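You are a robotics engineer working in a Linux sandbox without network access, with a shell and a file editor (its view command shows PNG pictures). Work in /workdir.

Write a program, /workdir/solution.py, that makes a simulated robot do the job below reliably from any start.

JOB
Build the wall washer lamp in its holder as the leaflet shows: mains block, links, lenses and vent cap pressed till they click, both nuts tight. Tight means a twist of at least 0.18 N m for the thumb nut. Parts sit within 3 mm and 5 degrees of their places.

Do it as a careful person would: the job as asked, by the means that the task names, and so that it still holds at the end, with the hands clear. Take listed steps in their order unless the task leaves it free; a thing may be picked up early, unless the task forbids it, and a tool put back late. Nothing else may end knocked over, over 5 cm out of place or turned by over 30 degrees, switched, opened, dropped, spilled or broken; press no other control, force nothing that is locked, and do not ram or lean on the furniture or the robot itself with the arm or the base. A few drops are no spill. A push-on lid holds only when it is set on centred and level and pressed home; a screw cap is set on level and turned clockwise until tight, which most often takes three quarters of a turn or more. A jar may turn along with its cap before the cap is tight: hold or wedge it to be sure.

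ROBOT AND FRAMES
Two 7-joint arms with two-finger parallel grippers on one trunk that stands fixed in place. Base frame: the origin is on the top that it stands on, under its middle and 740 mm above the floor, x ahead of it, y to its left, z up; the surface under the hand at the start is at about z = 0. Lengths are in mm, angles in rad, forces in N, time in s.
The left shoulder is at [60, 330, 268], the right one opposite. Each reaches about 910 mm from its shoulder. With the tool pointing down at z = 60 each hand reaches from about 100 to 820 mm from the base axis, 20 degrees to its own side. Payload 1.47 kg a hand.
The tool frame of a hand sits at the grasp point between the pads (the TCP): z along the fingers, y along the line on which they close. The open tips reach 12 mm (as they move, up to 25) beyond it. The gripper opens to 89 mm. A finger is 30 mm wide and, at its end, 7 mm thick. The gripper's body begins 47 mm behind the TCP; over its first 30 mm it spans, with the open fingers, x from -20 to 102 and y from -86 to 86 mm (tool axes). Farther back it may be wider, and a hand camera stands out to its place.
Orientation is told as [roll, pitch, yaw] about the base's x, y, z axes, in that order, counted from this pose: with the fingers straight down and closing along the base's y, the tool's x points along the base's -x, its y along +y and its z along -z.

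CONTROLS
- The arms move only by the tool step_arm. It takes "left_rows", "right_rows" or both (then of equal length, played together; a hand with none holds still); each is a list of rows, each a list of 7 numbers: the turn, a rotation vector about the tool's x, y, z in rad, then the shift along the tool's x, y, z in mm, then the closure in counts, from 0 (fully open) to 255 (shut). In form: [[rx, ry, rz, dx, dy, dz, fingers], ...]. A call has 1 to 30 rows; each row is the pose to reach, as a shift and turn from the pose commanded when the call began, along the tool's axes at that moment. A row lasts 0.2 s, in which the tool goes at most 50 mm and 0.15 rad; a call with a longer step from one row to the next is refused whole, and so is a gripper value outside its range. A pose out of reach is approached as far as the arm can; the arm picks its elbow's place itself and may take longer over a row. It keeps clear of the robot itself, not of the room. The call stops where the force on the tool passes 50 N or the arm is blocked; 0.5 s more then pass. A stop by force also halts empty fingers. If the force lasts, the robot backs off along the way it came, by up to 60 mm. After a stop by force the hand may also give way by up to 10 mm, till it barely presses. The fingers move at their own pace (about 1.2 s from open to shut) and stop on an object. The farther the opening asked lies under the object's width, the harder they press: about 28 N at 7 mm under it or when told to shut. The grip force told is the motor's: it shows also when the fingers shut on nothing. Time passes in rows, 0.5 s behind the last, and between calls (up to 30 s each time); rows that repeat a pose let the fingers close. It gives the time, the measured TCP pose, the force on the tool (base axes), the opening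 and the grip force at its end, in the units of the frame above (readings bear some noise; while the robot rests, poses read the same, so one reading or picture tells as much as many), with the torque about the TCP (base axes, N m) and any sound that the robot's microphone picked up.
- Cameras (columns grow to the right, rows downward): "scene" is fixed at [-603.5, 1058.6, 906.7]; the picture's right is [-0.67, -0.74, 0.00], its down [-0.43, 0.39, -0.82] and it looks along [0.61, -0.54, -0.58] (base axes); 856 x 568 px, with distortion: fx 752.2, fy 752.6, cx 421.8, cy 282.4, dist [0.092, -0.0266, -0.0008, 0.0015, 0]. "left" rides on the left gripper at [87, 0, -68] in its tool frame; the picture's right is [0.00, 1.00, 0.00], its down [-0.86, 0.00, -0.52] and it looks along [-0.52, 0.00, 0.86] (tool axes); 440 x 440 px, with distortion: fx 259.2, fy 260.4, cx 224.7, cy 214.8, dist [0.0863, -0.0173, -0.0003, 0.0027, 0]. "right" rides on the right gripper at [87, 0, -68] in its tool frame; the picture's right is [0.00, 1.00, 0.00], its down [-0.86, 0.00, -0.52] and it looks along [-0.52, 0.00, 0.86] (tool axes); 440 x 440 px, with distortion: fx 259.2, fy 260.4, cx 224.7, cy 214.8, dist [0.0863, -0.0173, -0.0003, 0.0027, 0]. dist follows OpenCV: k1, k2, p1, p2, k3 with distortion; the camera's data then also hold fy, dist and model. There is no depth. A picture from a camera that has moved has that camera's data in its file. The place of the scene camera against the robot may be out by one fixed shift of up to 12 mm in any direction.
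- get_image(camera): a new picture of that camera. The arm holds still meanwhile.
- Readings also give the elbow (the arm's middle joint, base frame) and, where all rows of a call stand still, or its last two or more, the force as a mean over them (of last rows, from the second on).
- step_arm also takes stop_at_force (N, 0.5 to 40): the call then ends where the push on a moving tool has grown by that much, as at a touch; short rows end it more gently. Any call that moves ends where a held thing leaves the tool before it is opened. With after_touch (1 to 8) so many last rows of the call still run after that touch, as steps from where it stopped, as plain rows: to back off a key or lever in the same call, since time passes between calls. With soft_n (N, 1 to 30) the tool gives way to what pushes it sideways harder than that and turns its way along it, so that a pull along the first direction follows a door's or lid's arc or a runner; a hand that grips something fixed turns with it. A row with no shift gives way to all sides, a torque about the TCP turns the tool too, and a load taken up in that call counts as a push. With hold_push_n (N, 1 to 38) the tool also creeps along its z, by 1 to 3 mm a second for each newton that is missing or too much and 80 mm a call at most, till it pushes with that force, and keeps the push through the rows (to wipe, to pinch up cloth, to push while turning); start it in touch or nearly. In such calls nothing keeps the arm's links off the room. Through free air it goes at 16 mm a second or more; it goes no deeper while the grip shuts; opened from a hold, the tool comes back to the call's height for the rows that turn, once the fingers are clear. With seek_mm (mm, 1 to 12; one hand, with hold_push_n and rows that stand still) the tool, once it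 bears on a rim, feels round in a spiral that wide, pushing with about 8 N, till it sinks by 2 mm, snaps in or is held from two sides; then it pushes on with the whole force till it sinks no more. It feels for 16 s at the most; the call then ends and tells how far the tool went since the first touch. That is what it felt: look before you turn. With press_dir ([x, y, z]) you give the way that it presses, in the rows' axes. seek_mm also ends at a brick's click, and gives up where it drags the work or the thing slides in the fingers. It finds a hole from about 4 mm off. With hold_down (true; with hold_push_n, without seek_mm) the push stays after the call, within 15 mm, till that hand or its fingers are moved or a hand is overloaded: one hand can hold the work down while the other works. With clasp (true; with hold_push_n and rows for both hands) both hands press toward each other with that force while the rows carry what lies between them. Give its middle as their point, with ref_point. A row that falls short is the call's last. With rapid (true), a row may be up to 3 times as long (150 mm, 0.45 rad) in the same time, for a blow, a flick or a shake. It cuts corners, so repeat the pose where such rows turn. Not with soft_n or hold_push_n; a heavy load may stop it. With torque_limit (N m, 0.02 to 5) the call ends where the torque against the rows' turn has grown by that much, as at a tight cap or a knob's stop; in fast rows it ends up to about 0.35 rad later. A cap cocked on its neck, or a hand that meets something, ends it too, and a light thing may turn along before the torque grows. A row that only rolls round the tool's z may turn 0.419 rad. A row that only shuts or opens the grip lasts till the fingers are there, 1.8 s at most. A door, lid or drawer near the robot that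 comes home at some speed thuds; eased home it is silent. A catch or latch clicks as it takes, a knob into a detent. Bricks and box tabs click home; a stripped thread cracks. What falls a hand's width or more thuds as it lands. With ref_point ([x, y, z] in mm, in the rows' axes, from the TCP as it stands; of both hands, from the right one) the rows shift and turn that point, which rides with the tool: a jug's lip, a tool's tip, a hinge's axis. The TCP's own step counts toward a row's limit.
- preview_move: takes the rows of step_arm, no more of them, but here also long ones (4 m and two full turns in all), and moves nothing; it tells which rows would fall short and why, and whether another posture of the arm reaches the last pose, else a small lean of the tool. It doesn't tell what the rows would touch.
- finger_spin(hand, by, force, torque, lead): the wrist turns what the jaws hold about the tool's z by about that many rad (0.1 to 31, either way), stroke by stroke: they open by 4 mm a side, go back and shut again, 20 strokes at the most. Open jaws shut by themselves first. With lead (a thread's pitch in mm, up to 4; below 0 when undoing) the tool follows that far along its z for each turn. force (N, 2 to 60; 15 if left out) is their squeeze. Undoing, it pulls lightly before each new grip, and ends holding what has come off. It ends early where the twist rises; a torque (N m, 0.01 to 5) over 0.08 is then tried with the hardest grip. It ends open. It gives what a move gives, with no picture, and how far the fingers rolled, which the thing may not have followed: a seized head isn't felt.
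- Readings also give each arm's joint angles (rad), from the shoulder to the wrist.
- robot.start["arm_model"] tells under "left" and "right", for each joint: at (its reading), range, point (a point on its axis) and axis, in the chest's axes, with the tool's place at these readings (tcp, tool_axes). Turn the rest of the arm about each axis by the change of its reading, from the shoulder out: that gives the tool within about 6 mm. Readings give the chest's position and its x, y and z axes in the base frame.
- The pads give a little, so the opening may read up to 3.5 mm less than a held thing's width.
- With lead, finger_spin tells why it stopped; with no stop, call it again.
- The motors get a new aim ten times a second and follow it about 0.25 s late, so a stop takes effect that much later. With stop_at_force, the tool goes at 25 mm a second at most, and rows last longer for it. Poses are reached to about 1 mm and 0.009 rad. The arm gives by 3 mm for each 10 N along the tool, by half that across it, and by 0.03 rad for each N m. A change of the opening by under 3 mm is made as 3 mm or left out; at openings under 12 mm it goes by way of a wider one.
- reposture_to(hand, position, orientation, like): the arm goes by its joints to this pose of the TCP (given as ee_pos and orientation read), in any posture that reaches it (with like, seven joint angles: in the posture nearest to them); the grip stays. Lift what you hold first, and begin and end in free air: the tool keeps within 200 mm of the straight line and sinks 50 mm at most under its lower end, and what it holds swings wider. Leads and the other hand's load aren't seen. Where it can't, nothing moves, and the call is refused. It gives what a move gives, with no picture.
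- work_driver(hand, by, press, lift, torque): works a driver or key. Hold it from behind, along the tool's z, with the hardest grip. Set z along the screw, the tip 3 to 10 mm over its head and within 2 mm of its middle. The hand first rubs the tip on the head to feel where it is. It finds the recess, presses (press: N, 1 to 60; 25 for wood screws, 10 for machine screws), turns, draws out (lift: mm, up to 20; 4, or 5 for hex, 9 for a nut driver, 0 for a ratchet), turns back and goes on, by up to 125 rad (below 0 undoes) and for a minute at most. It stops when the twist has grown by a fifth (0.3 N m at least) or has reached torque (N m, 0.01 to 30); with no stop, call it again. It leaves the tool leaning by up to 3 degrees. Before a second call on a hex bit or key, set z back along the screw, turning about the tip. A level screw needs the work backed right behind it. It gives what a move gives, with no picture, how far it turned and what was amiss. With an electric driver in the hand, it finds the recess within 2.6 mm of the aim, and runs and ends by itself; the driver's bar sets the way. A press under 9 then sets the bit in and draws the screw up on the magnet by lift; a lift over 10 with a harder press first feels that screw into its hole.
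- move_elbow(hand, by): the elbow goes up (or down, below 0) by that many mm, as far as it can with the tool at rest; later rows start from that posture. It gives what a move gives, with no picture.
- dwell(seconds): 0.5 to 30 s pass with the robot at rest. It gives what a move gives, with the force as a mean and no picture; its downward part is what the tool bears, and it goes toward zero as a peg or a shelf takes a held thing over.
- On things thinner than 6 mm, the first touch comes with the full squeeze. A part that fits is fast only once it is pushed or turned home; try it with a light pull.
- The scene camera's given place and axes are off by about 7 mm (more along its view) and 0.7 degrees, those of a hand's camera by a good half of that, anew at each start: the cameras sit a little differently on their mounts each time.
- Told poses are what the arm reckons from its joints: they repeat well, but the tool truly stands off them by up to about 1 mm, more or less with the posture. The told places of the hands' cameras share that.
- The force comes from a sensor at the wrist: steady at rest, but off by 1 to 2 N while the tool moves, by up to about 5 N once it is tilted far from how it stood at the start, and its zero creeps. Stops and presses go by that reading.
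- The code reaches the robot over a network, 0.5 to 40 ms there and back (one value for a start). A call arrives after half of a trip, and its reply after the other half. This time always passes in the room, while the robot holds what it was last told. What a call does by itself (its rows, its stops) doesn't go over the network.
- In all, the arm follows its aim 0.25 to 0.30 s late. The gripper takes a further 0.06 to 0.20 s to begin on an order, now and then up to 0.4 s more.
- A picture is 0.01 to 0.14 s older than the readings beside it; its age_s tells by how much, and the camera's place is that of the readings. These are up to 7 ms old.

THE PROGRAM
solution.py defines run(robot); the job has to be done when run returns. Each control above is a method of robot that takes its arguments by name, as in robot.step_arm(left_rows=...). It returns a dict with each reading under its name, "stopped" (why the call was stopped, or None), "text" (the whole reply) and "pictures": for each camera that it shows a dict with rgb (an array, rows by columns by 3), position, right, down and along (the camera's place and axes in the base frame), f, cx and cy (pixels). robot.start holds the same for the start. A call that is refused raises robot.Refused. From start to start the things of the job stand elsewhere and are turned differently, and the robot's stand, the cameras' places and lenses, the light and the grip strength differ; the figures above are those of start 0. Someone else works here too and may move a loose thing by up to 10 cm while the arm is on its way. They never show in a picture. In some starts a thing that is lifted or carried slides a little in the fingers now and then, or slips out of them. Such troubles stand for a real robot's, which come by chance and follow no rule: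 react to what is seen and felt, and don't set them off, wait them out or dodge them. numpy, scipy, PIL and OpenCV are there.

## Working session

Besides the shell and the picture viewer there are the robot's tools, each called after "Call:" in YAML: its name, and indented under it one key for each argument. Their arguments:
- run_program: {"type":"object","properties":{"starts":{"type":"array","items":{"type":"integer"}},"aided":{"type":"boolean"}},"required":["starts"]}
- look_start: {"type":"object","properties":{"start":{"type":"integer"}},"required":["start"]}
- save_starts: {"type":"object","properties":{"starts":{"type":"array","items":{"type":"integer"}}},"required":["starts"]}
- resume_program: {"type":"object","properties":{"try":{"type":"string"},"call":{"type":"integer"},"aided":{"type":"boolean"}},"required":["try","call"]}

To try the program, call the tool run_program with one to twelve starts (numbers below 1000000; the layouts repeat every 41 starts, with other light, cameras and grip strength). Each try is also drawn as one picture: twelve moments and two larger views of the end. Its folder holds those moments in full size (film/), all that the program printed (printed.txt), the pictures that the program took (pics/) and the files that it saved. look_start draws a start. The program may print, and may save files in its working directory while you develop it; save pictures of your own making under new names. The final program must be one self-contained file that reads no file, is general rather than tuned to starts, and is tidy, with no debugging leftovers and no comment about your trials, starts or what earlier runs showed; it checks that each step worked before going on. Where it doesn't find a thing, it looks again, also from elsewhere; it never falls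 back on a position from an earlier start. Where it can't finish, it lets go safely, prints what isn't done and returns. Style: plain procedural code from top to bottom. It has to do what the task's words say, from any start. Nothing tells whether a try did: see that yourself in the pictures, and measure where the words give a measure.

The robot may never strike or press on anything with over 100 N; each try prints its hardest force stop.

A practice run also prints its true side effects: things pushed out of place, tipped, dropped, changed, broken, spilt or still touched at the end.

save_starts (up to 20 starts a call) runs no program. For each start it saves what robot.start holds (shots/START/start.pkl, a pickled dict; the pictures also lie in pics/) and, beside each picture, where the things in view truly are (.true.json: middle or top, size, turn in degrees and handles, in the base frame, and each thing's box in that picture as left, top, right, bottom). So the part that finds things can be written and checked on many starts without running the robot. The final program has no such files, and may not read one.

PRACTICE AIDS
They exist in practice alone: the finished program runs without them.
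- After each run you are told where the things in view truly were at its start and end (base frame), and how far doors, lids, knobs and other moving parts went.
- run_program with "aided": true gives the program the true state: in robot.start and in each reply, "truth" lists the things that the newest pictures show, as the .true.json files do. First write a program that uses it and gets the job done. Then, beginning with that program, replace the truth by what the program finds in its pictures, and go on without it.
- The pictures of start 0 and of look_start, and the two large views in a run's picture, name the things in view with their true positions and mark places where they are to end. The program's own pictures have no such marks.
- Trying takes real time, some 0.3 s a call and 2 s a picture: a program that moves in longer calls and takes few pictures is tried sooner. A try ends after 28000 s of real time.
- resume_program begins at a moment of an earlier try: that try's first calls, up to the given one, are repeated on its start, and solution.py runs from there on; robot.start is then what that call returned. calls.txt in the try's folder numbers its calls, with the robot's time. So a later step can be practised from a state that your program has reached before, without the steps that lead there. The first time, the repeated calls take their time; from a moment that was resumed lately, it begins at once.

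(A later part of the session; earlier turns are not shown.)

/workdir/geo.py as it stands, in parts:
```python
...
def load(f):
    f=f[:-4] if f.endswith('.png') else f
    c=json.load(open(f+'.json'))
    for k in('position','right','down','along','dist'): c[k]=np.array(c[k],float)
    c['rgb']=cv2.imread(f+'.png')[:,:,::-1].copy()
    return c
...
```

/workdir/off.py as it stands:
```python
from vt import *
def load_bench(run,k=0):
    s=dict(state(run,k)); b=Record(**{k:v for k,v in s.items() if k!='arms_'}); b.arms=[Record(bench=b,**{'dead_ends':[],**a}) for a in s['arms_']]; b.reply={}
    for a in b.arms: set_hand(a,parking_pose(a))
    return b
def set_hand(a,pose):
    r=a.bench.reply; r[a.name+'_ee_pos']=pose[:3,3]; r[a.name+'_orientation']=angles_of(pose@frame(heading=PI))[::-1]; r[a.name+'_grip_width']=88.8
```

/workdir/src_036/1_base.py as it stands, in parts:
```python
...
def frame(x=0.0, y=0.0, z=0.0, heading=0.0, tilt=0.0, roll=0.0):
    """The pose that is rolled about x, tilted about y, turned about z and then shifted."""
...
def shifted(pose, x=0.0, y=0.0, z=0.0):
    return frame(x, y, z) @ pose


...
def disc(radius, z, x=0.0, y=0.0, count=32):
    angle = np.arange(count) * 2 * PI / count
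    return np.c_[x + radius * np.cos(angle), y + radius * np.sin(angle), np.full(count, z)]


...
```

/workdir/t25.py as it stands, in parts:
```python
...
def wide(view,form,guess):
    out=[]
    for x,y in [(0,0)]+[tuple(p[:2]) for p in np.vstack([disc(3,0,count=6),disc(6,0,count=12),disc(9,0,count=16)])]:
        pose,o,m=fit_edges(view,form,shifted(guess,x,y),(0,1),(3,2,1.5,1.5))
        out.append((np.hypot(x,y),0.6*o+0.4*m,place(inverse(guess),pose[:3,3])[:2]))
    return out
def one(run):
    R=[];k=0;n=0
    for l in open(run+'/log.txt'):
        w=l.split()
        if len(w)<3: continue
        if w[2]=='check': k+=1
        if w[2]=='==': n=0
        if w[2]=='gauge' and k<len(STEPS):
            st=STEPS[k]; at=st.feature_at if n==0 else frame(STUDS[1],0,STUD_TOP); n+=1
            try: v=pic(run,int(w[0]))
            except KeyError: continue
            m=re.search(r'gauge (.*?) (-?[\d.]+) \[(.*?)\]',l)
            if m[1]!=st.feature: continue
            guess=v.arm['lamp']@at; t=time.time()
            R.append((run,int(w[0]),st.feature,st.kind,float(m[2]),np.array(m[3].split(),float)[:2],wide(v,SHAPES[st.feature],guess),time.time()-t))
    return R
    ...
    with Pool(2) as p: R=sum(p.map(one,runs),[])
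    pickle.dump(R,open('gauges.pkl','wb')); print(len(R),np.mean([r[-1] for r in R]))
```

```bash
cd /workdir && cat > t26.py <<'EOF'
import pickle,numpy as np,collections
np.set_printoptions(precision=1,suppress=True,linewidth=160)
R=pickle.load(open('gauges.pkl','rb'))
for rad,pen in ((6.1,0.02),(9.1,0.02)):
    print('---',rad,pen); st=collections.defaultdict(list)
    for run,c,f,k,m,off,W,t in R:
        b=max(((x[1]-pen*np.hypot(*x[2]),x[2]) for x in W if x[0]<rad),key=lambda x:x[0])
        others=[x[1]-pen*np.hypot(*x[2]) for x in W if x[0]<rad and np.hypot(*(x[2]-b[1]))>1.5]
        st[f].append((b[0],b[0]-max(others,default=0),np.hypot(*b[1]),abs(b[1][0])))
        if np.hypot(*(b[1]-off))>0.8 and rad>9: print(run[5:],c,f,k,'old',m,off,'new %.2f'%b[0],b[1])
    for f,v in st.items():
        v=np.array(v); print(f,len(v),'merit',np.percentile(v[:,0],[0,2,10,50]).round(2).tolist(),'lead',np.percentile(v[:,1],[0,2,10,50]).round(2).tolist(),'off',np.percentile(v[:,2],[50,90,98,100]),'along',np.percentile(v[:,3],[50,90,98,100]))
EOF
python3 t26.py
```

```text
--- 6.1 0.02
post 197 merit [0.61, 0.62, 0.64, 0.85] lead [0.0, 0.01, 0.04, 0.14] off [0.7 1.7 2.5 2.7] along [0.4 1.2 2.1 2.7]
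pins 49 merit [0.58, 0.58, 0.69, 0.76] lead [0.04, 0.04, 0.1, 0.37] off [0.7 1.9 3.8 4. ] along [0.3 0.7 1.2 1.2]
dot 130 merit [0.96, 0.97, 0.98, 0.99] lead [0.87, 0.87, 0.9, 0.97] off [0.7 1.2 1.7 2. ] along [0.3 0.9 1.2 1.2]
red module 40 merit [0.61, 0.61, 0.69, 0.73] lead [0.05, 0.11, 0.21, 0.3] off [1.  1.6 2.7 2.7] along [0.7 1.1 2.  2.2]
green module 47 merit [0.61, 0.64, 0.67, 0.72] lead [0.17, 0.17, 0.2, 0.26] off [1.1 1.9 2.1 2.5] along [0.7 1.2 1.6 1.7]
blue module 43 merit [0.67, 0.67, 0.75, 0.78] lead [0.21, 0.25, 0.27, 0.37] off [1.  1.7 1.8 1.8] along [0.4 1.1 1.2 1.3]
reflector 128 merit [0.44, 0.48, 0.54, 0.76] lead [0.02, 0.02, 0.05, 0.32] off [1.  2.4 2.7 3.3] along [0.4 2.  2.5 2.6]
stud 182 merit [0.39, 0.51, 0.6, 0.83] lead [0.0, 0.01, 0.04, 0.3] off [1.7 2.7 3.7 6. ] along [0.6 2.3 2.7 3.1]
spigot 32 merit [0.61, 0.62, 0.65, 0.77] lead [0.17, 0.21, 0.27, 0.42] off [1.3 2.8 3.  3. ] along [0.6 1.3 1.6 1.7]
--- 9.1 0.02
030_start10 352 post link old 0.7 [-1.1  0.4] new 0.67 [-0.1  0.8]
030_start10 822 reflector lens old 0.76 [0.8 1.8] new 0.60 [0.1 2.4]
030_start17 81 post driver old 0.65 [0.8 0.4] new 0.64 [-0.3  0.4]
030_start17 437 post link old 0.95 [-1.  -0.3] new 0.87 [ 0.3 -0.2]
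030_start17 745 reflector lens old 0.81 [-1.3 -0.7] new 0.65 [-0.4 -0.5]
030_start17 830 stud nut old 0.86 [-1.8  0.2] new 0.64 [-2.9  0.8]
030_start17 871 stud nut old 0.83 [-1.9  1. ] new 0.64 [-3.1  1.6]
030_start19 464 post link old 0.87 [-1.3  0.2] new 0.85 [0.3 0.2]
030_start31 878 stud nut old 0.85 [-1.8  0.6] new 0.69 [-0.8 -0.3]
030_start32 86 post driver old 0.67 [0.9 0.3] new 0.63 [-0.4  0.3]
030_start34 846 reflector lens old 0.66 [ 0.2 -1.6] new 0.59 [ 0.3 -0.5]
030_start4 412 post link old 0.94 [-0.9  1. ] new 0.84 [-2.3  1. ]
030_start4 832 reflector lens old 0.77 [0.5 1.2] new 0.52 [-0.3  0.8]
030_start4 875 stud cover old 0.61 [-1.8  0.3] new 0.62 [-1.8  1.2]
030_start4 915 stud nut old 0.53 [-0.3 -1.7] new 0.70 [-0.7 -3.3]
030_start4 965 stud nut old 0.77 [-0.7  1.4] new 0.81 [-1.6  1.2]
031_start10 440 red module reflector old 0.55 [0.5 1.9] new 0.61 [2.  1.9]
031_start10 456 red module reflector old 0.56 [0.2 1.6] new 0.61 [2.2 1.6]
031_start3 80 post driver old 0.66 [0.7 0. ] new 0.63 [-0.4  0. ]
031_start3 325 post link old 0.92 [-1.2  0.2] new 0.82 [-0.4  0.2]
031_start3 573 reflector lens old 0.82 [-1.1  0.4] new 0.62 [-0.3  0.1]
031_start32 362 post link old 0.91 [-1.1  1.1] new 0.87 [0.4 1.1]
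031_start32 611 reflector lens old 0.78 [-0.7 -1.6] new 0.55 [-0.1 -2.3]
031_start35 1154 stud nut old 0.56 [ 0.2 -2. ] new 0.74 [ 0.9 -3.2]
031_start35 1230 stud nut old 0.73 [1.  0.7] new 0.70 [-0.   1.4]
032_start14 767 reflector lens old 0.75 [-1.7 -0.4] new 0.51 [-2.6 -0.9]
032_start14 803 reflector lens old 0.78 [-1.5 -0.1] new 0.59 [-2.4 -0.5]
032_start14 860 reflector lens old 0.79 [-1.4 -0.2] new 0.54 [-0.4  0.1]
032_start14 900 stud cover old 0.88 [-1.3 -0.2] new 0.59 [-2.2  0.5]
032_start14 1049 stud cover old 0.89 [-1.2 -0.4] new 0.54 [ 0.3 -0.5]
032_start14 1370 stud cover old 0.89 [-1.2 -0.6] new 0.57 [ 0.3 -0.6]
032_start14 1411 stud cover old 0.86 [-1.5 -0.3] new 0.58 [-2.7  0.3]
032_start14 1524 stud cover old 0.74 [-1.1 -0.5] new 0.48 [-2.4 -0.8]
032_start14 1558 stud cover old 0.66 [-2.  -0.3] new 0.61 [ 0.3 -0.4]
032_start14 1561 stud cover old 0.88 [-1.1 -0.3] new 0.49 [-2.2  0.3]
032_start14 1840 stud cover old 0.79 [-1.1 -0.4] new 0.54 [-1.9  0.4]
032_start14 1947 stud cover old 0.52 [-1.8  0. ] new 0.49 [ 0.4 -0.5]
032_start14 1984 stud cover old 0.81 [-1.1 -0.5] new 0.58 [-2.   0.4]
032_start14 2012 stud cover old 0.85 [-1.3 -0.3] new 0.55 [ 0.2 -0.4]
032_start14 2217 stud cover old 0.84 [-1.1 -0.2] new 0.55 [ 0.3 -0.2]
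032_start16 109 post driver old 0.67 [0.9 0.4] new 0.64 [-0.3  0.4]
032_start16 464 post link old 0.92 [-1.1 -0. ] new 0.73 [ 0.2 -0. ]
032_start16 850 reflector lens old 0.8 [-1.   0.6] new 0.60 [-0.1  0.2]
032_start16 889 reflector lens old 0.82 [-1.4 -0.5] new 0.63 [-0.5 -0.4]
032_start16 936 reflector lens old 0.82 [-1.4  0.2] new 0.72 [-0.5  0.1]
032_start16 1098 stud cover old 0.92 [-1.5 -1.4] new 0.72 [-0.4 -1. ]
032_start20 84 post driver old 0.67 [-0.7 -0.2] new 0.64 [ 0.6 -0.2]
032_start20 553 post link old 0.88 [-1.2 -1.3] new 0.82 [ 1.  -1.3]
032_start20 974 reflector lens old 0.76 [-0.5 -1.7] new 0.59 [ 0.4 -2.4]
032_start20 1001 reflector lens old 0.78 [-0.4 -1.6] new 0.58 [ 0.4 -2.4]
032_start20 1068 reflector lens old 0.74 [-0.6 -1.7] new 0.57 [ 0.3 -2.4]
032_start20 1173 reflector lens old 0.73 [-1.2 -0.6] new 0.56 [-2.2 -1.1]
032_start21 455 post link old 0.93 [-1.1 -0.5] new 0.84 [ 0.1 -0.5]
033_start22 87 post driver old 0.65 [ 1.1 -0. ] new 0.63 [-0.2 -0. ]
033_start22 200 post driver old 0.66 [ 0.8 -0.1] new 0.63 [-0.5 -0.1]
033_start22 812 post link old 0.86 [-0.7  0.5] new 0.83 [1.5 0.5]
033_start22 1159 reflector lens old 0.77 [1.  1.6] new 0.48 [0.2 1.1]
033_start22 1268 reflector lens old 0.79 [1.5 0.6] new 0.72 [0.5 0.5]
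033_start22 1288 reflector lens old 0.8 [1.4 0.6] new 0.72 [0.4 0.4]
033_start22 1298 reflector lens old 0.8 [1.4 0.8] new 0.74 [0.4 0.6]
033_start22 1308 reflector lens old 0.8 [1.1 0.5] new 0.70 [0.  0.3]
033_start22 1341 reflector lens old 0.8 [1.5 0.6] new 0.74 [0.5 0.5]
033_start22 1351 reflector lens old 0.8 [1.4 0.5] new 0.69 [0.4 0.4]
033_start22 1361 reflector lens old 0.78 [1.6 0.6] new 0.76 [0.5 0.4]
033_start26 156 pins mains block old 0.82 [-0.2 -0.7] new 0.82 [ 0.6 -0.4]
033_start26 882 reflector lens old 0.75 [-1.6 -0.7] new 0.53 [-2.5 -1. ]
033_start26 918 reflector lens old 0.75 [-1.7  0. ] new 0.64 [-2.5 -0.5]
033_start26 994 reflector lens old 0.77 [-1.8  0.1] new 0.66 [-2.5  0.7]
033_start26 1060 reflector lens old 0.75 [-1.8  0.2] new 0.65 [-2.6  0.8]
033_start28 224 post driver old 0.67 [1.2 0.6] new 0.65 [-0.   0.6]
033_start28 297 pins mains block old 0.64 [0.2 1.3] new 0.70 [1.2 1.4]
033_start28 664 post link old 0.93 [ 1.5 -0. ] new 0.90 [ 2.6 -0. ]
033_start28 738 post link old 0.9 [ 0.8 -0.4] new 0.82 [-1.6 -0.3]
033_start28 890 post link old 0.88 [ 1.2 -0.3] new 0.86 [-0.4 -0.3]
033_start28 1229 reflector lens old 0.79 [ 1.3 -0.2] new 0.77 [ 0.3 -0.2]
033_start28 1319 reflector lens old 0.81 [ 0.4 -1.4] new 0.73 [-0.3 -0.9]
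033_start29 549 post link old 0.92 [1.5 0.3] new 0.82 [-0.5  0.3]
033_start29 911 reflector lens old 0.55 [1.9 0.7] new 0.55 [2.3 1.5]
033_start29 1074 reflector lens old 0.77 [0.9 2. ] new 0.54 [1.8 1.7]
033_start30 793 post link old 0.75 [0.1 0.1] new 0.79 [-2.7  0.1]
033_start30 1056 reflector lens old 0.8 [-1.3  0.8] new 0.69 [-0.5  0.4]
034_start36 163 post driver old 0.66 [1.  0.5] new 0.65 [-0.2  0.4]
034_start36 1086 reflector lens old 0.82 [-1.2  0.4] new 0.69 [-0.4  0.2]
034_start38 194 post driver old 0.66 [-0.8  0.2] new 0.64 [0.4 0.2]
034_start38 337 pins mains block old 0.83 [-0.9  0.4] new 0.65 [-0.1  0.7]
034_start38 1177 reflector lens old 0.78 [1.3 0.9] new 0.62 [0.4 0.6]
034_start38 1223 stud cover old 0.96 [1.2 0.3] new 0.65 [2.1 0.4]
034_start39 987 post link old 0.93 [-1.4 -0.3] new 0.85 [-0.1 -0.3]
034_start39 1044 post link old 0.95 [-1.3 -0.4] new 0.90 [ 0.4 -0.4]
036_start45 863 stud nut old 0.88 [-1.6  0.7] new 0.71 [-0.4  0.3]
036_start51 645 reflector lens old 0.67 [0.8 1.7] new 0.44 [0.1 0.5]
036_start51 680 reflector lens old 0.79 [ 1.6 -0.7] new 0.62 [ 0.7 -0.5]
036_start51 787 reflector lens old 0.78 [1.3 0.3] new 0.53 [0.3 0.3]
036_start55 288 post link old 0.89 [-0.7  0.4] new 0.70 [0.3 0.4]
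036_start55 753 stud nut old 0.89 [-1.4  0.2] new 0.78 [-0.5  0.9]
036_start56 150 pins mains block old 0.75 [1.5 0.5] new 0.72 [ 0.5 -0.1]
036_start56 417 post link old 0.93 [1.1 0.6] new 0.87 [-0.4  0.6]
036_start56 489 post link old 0.93 [1.3 0.8] new 0.80 [0.2 0.7]
036_start56 690 reflector lens old 0.74 [1.2 1.6] new 0.47 [0.4 1.1]
036_start56 731 reflector lens old 0.81 [1.6 0.4] new 0.63 [0.6 0.3]
036_start62 170 pins mains block old 0.33 [-0.   1.6] new 0.74 [0.2 4. ]
036_start62 698 reflector lens old 0.6 [-0.1  2.8] new 0.70 [0.7 3.2]
036_start62 777 reflector lens old 0.78 [-0.9  1.8] new 0.50 [-1.9  1.6]
036_start62 821 stud cover old 0.33 [0.9 1.2] new 0.39 [ 0.5 -6. ]
036_start62 906 stud cover old 0.28 [1.5 1.3] new 0.75 [-0.  -5.3]
036_start62 927 stud cover old 0.49 [0.2 3. ] new 0.92 [0. 4.]
036_start62 970 stud nut old 0.58 [0.4 3.4] new 0.66 [0.4 5.2]
036_start63 365 post link old 0.86 [-1.5 -0.7] new 0.80 [-2.5 -0.7]
036_start64 83 post driver old 0.66 [ 0.8 -0.7] new 0.63 [-0.3 -0.7]
036_start64 121 pins mains block old 0.72 [-0.1 -1.4] new 0.58 [ 0.7 -1. ]
036_start64 587 reflector lens old 0.78 [ 0.8 -1.4] new 0.55 [-0.  -0.7]
036_start64 831 stud nut old 0.74 [ 1.4 -0.7] new 0.61 [1.9 0.1]
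036_start66 112 post driver old 0.66 [-0.7 -0.1] new 0.63 [ 0.6 -0.1]
036_start66 157 pins mains block old 0.82 [ 0.7 -0.6] new 0.72 [-0.1  0.1]
036_start66 420 post link old 0.84 [-0.9  1.6] new 0.82 [0.1 1.6]
036_start66 801 stud cover old 0.89 [-0.9  1.3] new 0.65 [-2.3  1.6]
036_start68 89 post driver old 0.62 [-0.1  1.8] new 0.65 [-1.2  1.7]
036_start68 196 pins mains block old 0.79 [-0.7  1.7] new 0.58 [0.  3.8]
036_start68 395 post link old 0.67 [-1.3 -0.7] new 0.78 [-1.3  1.5]
036_start68 886 stud nut old 0.49 [-0.   1.4] new 0.82 [0.2 3.2]
036_start71 862 stud cover old 0.88 [-1.  -1.7] new 0.67 [-2.1 -1.5]
036_start71 919 stud nut old 0.96 [ 0.9 -1.4] new 0.83 [ 0.4 -2.1]
036_start71 996 stud nut old 0.66 [-0.8 -1.6] new 0.86 [-2.  -1.8]
036_start76 84 post driver old 0.64 [-0.8 -0.5] new 0.63 [ 0.3 -0.5]
036_start76 338 post link old 0.88 [-1.4  0.1] new 0.81 [-0.4  0. ]
036_start76 411 post link old 0.87 [-1.5 -0.1] new 0.75 [-0.5 -0.1]
036_start76 1006 stud nut old 0.85 [ 0.9 -1.4] new 0.71 [ 0.5 -0.2]
post 197 merit [0.61, 0.62, 0.64, 0.85] lead [0.0, 0.01, 0.04, 0.14] off [0.7 1.7 2.5 2.7] along [0.4 1.2 2.1 2.7]
pins 49 merit [0.58, 0.58, 0.69, 0.76] lead [0.04, 0.04, 0.1, 0.37] off [0.7 1.9 3.8 4. ] along [0.3 0.7 1.2 1.2]
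dot 130 merit [0.96, 0.97, 0.98, 0.99] lead [0.87, 0.87, 0.9, 0.97] off [0.7 1.2 1.7 2. ] along [0.3 0.9 1.2 1.2]
red module 40 merit [0.61, 0.61, 0.69, 0.73] lead [0.05, 0.11, 0.21, 0.3] off [1.  1.6 2.7 2.7] along [0.7 1.1 2.  2.2]
green module 47 merit [0.61, 0.64, 0.67, 0.72] lead [0.17, 0.17, 0.2, 0.26] off [1.1 1.9 2.1 2.5] along [0.7 1.2 1.6 1.7]
blue module 43 merit [0.67, 0.67, 0.75, 0.78] lead [0.21, 0.25, 0.27, 0.37] off [1.  1.7 1.8 1.8] along [0.4 1.1 1.2 1.3]
reflector 128 merit [0.44, 0.48, 0.54, 0.76] lead [0.02, 0.02, 0.05, 0.32] off [1.  2.4 2.7 3.3] along [0.4 2.  2.5 2.6]
stud 182 merit [0.39, 0.51, 0.6, 0.83] lead [0.0, 0.01, 0.04, 0.3] off [1.7 2.7 3.7 6. ] along [0.6 2.3 2.7 3.1]
spigot 32 merit [0.61, 0.62, 0.65, 0.77] lead [0.17, 0.21, 0.27, 0.42] off [1.3 2.8 3.  3. ] along [0.6 1.3 1.6 1.7]
```

```bash
cd /workdir && python3 - <<'EOF'
s=open('t25.py').read()
s=s.replace("[(0,0)]+[tuple(p[:2]) for p in np.vstack([disc(3,0,count=6),disc(6,0,count=12),disc(9,0,count=16)])]","product(np.arange(-4.5,4.6,1.5),np.arange(-7.5,7.6,1.5))")
s=s.replace("out.append((np.hypot(x,y)","out.append((np.hypot(x,y)").replace("shifted(guess,x,y)","guess@frame(x,y)")
s=s.replace("        if w[2]=='check': k+=1","        if w[2]=='poke' and w[4]=='4' and R: R[-1][-1].append(l.split('[')[1].split(']')[0])\n        if w[2]=='check': k+=1").replace(",time.time()-t))",",time.time()-t,[]))").replace("r[-1] for","r[-2] for")
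open('t25.py','w').write(s)
EOF
time OMP_NUM_THREADS=1 python3 t25.py 036 034 033 032 031 030 029 028
cat > t26.py <<'EOF'
import pickle,numpy as np,collections
np.set_printoptions(precision=1,suppress=True,linewidth=160)
R=pickle.load(open('gauges.pkl','rb'))
pen=0.02; st=collections.defaultdict(list)
for run,c,f,k,m,off,W,t,P in R:
    b=max(((x[1]-pen*np.hypot(*x[2]),x[2]) for x in W),key=lambda x:x[0])
    others=[x[1]-pen*np.hypot(*x[2]) for x in W if np.hypot(*(x[2]-b[1]))>1.5]
    st[f].append((b[0],b[0]-max(others,default=0),np.hypot(*b[1]),abs(b[1][0])))
    if np.hypot(*(b[1]-off))>0.8: print(run[5:].replace('start',''),c,f,k,'old',m,off,'new %.2f'%b[0],b[1],'pokes',len(P),np.array(P[-1].split(),float)[:2] if len(P)>1 else '')
for f,v in st.items():
    v=np.array(v); print(f,len(v),'merit',np.percentile(v[:,0],[0,2,10,50]).round(2).tolist(),'lead',np.percentile(v[:,1],[0,2,10,50]).round(2).tolist(),'off',np.percentile(v[:,2],[50,90,98,100]),'along',np.percentile(v[:,3],[50,90,98,100]))
EOF
python3 t26.py
```

```text
848 0.39642375229664567
030_10 83 post driver old 0.64 [-0.4  0.4] new 0.66 [0.7 0.4] pokes 2 [ 0.2 -0.6]
030_10 394 post link old 0.84 [0.6 0.2] new 0.89 [-0.9  0.2] pokes 1 
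030_19 110 post driver old 0.64 [ 0.3 -0.5] new 0.65 [-0.7 -0.5] pokes 3 [-0.2 -0.1]
030_19 390 post link old 0.87 [-2.1  0. ] new 0.96 [-0.8  0. ] pokes 1 
030_34 500 post link old 0.84 [ 0.7 -0.3] new 0.95 [-1.  -0.2] pokes 1 
030_34 846 reflector lens old 0.66 [ 0.2 -1.6] new 0.81 [-0.7 -1. ] pokes 1 
030_34 977 reflector lens old 0.61 [-2.  -0.6] new 0.78 [-1.3 -1.1] pokes 1 
030_35 124 pins mains block old 0.76 [-0.2 -2.5] new 0.79 [ 0.6 -2.2] pokes 1 
030_4 86 post driver old 0.61 [ 0. -2.] new 0.63 [ 1.2 -2. ] pokes 0 
030_4 95 post driver old 0.61 [ 0.4 -1.7] new 0.63 [ 1.4 -1.7] pokes 0 
030_4 101 post driver old 0.62 [ 0.3 -1.7] new 0.63 [ 1.4 -1.7] pokes 9 [-2.1  0.2]
030_4 794 reflector lens old 0.53 [ 0.1 -0.3] new 0.76 [ 0.9 -0.6] pokes 1 
030_4 875 stud cover old 0.61 [-1.8  0.3] new 0.63 [-1.8  1.2] pokes 1 
030_4 915 stud nut old 0.53 [-0.3 -1.7] new 0.80 [-1.4 -2.9] pokes 1 
030_4 965 stud nut old 0.77 [-0.7  1.4] new 0.83 [-1.3  0.5] pokes 1 
031_10 440 red module reflector old 0.55 [0.5 1.9] new 0.63 [1.9 1.9] pokes 0 
031_10 456 red module reflector old 0.56 [0.2 1.6] new 0.64 [1.7 1.7] pokes 1 
031_10 660 reflector lens old 0.65 [-0.1  1.5] new 0.78 [0.8 1.3] pokes 1 
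031_10 745 reflector lens old 0.51 [0.4 2. ] new 0.74 [1.4 1.7] pokes 1 
031_10 795 stud cover old 0.62 [2.  0.2] new 0.98 [1.1 0.2] pokes 0 
031_3 424 post link old 0.82 [0.1 1.5] new 0.92 [-0.8  1.4] pokes 1 
031_3 813 stud nut old 0.72 [0.3 2. ] new 0.87 [0.9 1.1] pokes 1 
031_32 443 post link old 0.88 [0.  0.4] new 0.93 [-1.   0.4] pokes 1 
031_35 83 post driver old 0.61 [ 0.5 -2. ] new 0.63 [-0.8 -2. ] pokes 1 
031_35 1154 stud nut old 0.56 [ 0.2 -2. ] new 0.75 [ 0.9 -3.2] pokes 1 
032_14 318 post link old 0.61 [0.6 0.1] new 0.64 [-0.7  0.2] pokes 0 
032_14 397 post link old 0.85 [ 0.1 -0.3] new 0.87 [-1.3 -0.3] pokes 1 
032_14 897 stud cover old 0.6 [-2.1  0.5] new 0.87 [-1.1  0.3] pokes 0 
032_14 971 stud cover old 0.64 [-2.3  0.1] new 0.97 [-1.  -0.2] pokes 0 
032_14 974 stud cover old 0.55 [-2.   0.2] new 0.80 [-1.2 -0.4] pokes 0 
032_14 1179 stud cover old 0.69 [-1.9 -0.2] new 0.93 [-1.  -0.3] pokes 0 
032_14 1182 stud cover old 0.54 [-1.9  0.1] new 0.81 [-0.9 -0.5] pokes 0 
032_14 1367 stud cover old 0.63 [-1.7 -0.3] new 0.82 [-0.7 -0.3] pokes 0 
032_14 1521 stud cover old 0.68 [-1.9 -0.1] new 0.96 [-0.9 -0.1] pokes 0 
032_14 1558 stud cover old 0.66 [-2.  -0.3] new 0.98 [-1.1 -0.4] pokes 0 
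032_14 1775 stud cover old 0.61 [-2.2 -0.1] new 0.84 [-1.1 -0.7] pokes 0 
032_14 1947 stud cover old 0.52 [-1.8  0. ] new 0.82 [-0.9 -0.5] pokes 0 
032_14 1981 stud cover old 0.58 [-2.4  0.1] new 0.85 [-1.  -0.3] pokes 0 
032_16 536 post link old 0.89 [0.2 0.3] new 0.90 [-0.8  0.3] pokes 0 
032_16 613 post link old 0.89 [0.  0.3] new 0.89 [-1.2  0.3] pokes 1 
032_16 1095 stud cover old 0.73 [0.1 1.8] new 0.85 [-0.9  1.4] pokes 0 
032_20 208 pins mains block old 0.76 [0.4 0.4] new 0.77 [-0.6  0.9] pokes 1 
033_28 297 pins mains block old 0.64 [0.2 1.3] new 0.74 [1.2 1.7] pokes 0 
033_29 911 reflector lens old 0.55 [1.9 0.7] new 0.76 [1.3 1.5] pokes 0 
033_29 961 reflector lens old 0.58 [1.7 0.8] new 0.78 [1.1 1.6] pokes 1 
033_29 1013 reflector lens old 0.63 [1.8 0.7] new 0.78 [1.3 1.4] pokes 1 
033_29 1114 stud cover old 0.65 [2. 1.] new 0.92 [1.2 1.4] pokes 0 
033_30 207 post driver old 0.64 [-0.4  0.2] new 0.67 [0.7 0.2] pokes 0 
033_30 525 post link old 0.91 [-0.3  0.5] new 0.94 [-1.4  0.5] pokes 1 
033_30 611 post link old 0.89 [-0.1  0.5] new 0.97 [-1.   0.6] pokes 1 
033_30 737 post link old 0.89 [0.4 0.6] new 0.90 [-1.   0.6] pokes 0 
033_30 1186 stud cover old 0.67 [-2.4  0.4] new 0.94 [-0.8  0.6] pokes 0 
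033_30 1189 stud cover old 0.72 [-2.3  0.7] new 0.97 [-1.   0.8] pokes 12 [-1.8 -0.5]
034_33 83 post driver old 0.64 [-0.5 -0.1] new 0.65 [ 0.7 -0. ] pokes 1 
034_33 567 post link old 0.88 [-0.3  0.4] new 0.91 [1.  0.4] pokes 1 
034_36 1018 reflector lens old 0.59 [-0.2  0.7] new 0.77 [-1.   1.4] pokes 0 
034_36 1229 stud nut old 0.77 [1.  0.6] new 0.78 [-0.4  0.8] pokes 1 
034_36 1278 stud nut old 0.78 [-2.1  0.4] new 0.87 [-1.9  1.4] pokes 4 [-0.2 -0.3]
034_38 1220 stud cover old 0.74 [1.8 0.5] new 0.97 [0.9 0.5] pokes 0 
034_39 313 post driver old 0.63 [ 0.6 -1.2] new 0.65 [-0.6 -1.2] pokes 0 
034_39 387 pins mains block old 0.72 [-0.1 -0.2] new 0.73 [-0.4 -1.1] pokes 2 [-0.5  0.3]
036_45 459 post link old 0.89 [-0.1  0.3] new 0.94 [-0.9  0.3] pokes 1 
036_51 830 stud cover old 0.65 [ 2.  -0.1] new 0.96 [ 1.  -0.1] pokes 3 [-0.4 -1. ]
036_56 358 post link old 0.84 [1.9 0.5] new 0.89 [0.9 0.5] pokes 3 [-1.2  0.3]
036_62 170 pins mains block old 0.33 [-0.   1.6] new 0.73 [-0.7  4. ] pokes 23 [-0.   1.7]
036_62 441 post link old 0.83 [0.2 2.6] new 0.88 [-1.2  2.7] pokes 1 
036_62 698 reflector lens old 0.6 [-0.1  2.8] new 0.70 [0.7 3.2] pokes 1 
036_62 821 stud cover old 0.33 [0.9 1.2] new 0.67 [-0.7 -4.6] pokes 0 
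036_62 906 stud cover old 0.28 [1.5 1.3] new 0.75 [-0.  -5.3] pokes 0 
036_62 927 stud cover old 0.49 [0.2 3. ] new 0.92 [0. 4.] pokes 0 
036_62 970 stud nut old 0.58 [0.4 3.4] new 0.76 [1.4 3.9] pokes 1 
036_63 88 post driver old 0.63 [-0.5  0.2] new 0.66 [0.6 0.2] pokes 1 
036_63 127 pins mains block old 0.74 [0.4 1.9] new 0.79 [-0.6  1.6] pokes 1 
036_63 333 post link old 0.85 [-0.6  0.4] new 0.90 [0.9 0.4] pokes 1 
036_68 395 post link old 0.67 [-1.3 -0.7] new 0.79 [-1.3  1.5] pokes 1 
036_68 886 stud nut old 0.49 [-0.   1.4] new 0.82 [0.2 3.2] pokes 1 
036_71 859 stud cover old 0.56 [-2.2  1.1] new 0.91 [-1.3  1.7] pokes 0 
036_71 996 stud nut old 0.66 [-0.8 -1.6] new 0.86 [-2.  -1.8] pokes 1 
036_76 814 reflector lens old 0.7 [-0.1 -1.9] new 0.78 [-0.9 -1.5] pokes 1 
036_76 878 reflector lens old 0.52 [-0.3 -1. ] new 0.79 [-1.2 -0.7] pokes 1 
post 197 merit [0.63, 0.64, 0.66, 0.89] lead [0.0, 0.02, 0.04, 0.13] off [0.8 1.7 2.2 2.9] along [0.6 1.3 1.6 2. ]
pins 49 merit [0.62, 0.72, 0.73, 0.79] lead [0.08, 0.09, 0.11, 0.29] off [0.8 1.8 2.5 4.1] along [0.4 0.8 1.2 1.5]
dot 130 merit [0.96, 0.97, 0.98, 0.99] lead [0.84, 0.85, 0.88, 0.92] off [0.7 1.2 1.7 2. ] along [0.3 0.9 1.2 1.2]
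red module 40 merit [0.63, 0.64, 0.69, 0.74] lead [0.08, 0.13, 0.18, 0.29] off [1.  1.6 2.5 2.7] along [0.7 1.2 1.8 1.9]
green module 47 merit [0.61, 0.64, 0.67, 0.71] lead [0.14, 0.18, 0.19, 0.25] off [1.2 1.9 2.1 2.5] along [0.8 1.2 1.3 1.4]
blue module 43 merit [0.67, 0.69, 0.75, 0.78] lead [0.23, 0.26, 0.28, 0.35] off [1.  1.7 1.8 1.8] along [0.4 1.1 1.2 1.2]
reflector 128 merit [0.67, 0.72, 0.75, 0.78] lead [0.22, 0.27, 0.29, 0.34] off [1.5 2.  2.4 3.3] along [0.8 1.6 1.8 2. ]
stud 182 merit [0.6, 0.66, 0.76, 0.88] lead [0.01, 0.07, 0.13, 0.32] off [1.3 2.5 3.6 5.3] along [0.9 1.9 2.3 2.8]
spigot 32 merit [0.61, 0.63, 0.67, 0.77] lead [0.2, 0.21, 0.27, 0.41] off [1.3 2.8 3.  3. ] along [0.6 1.3 1.6 1.7]
real	2m58.685s
user	5m41.697s
sys	0m0.606s
```

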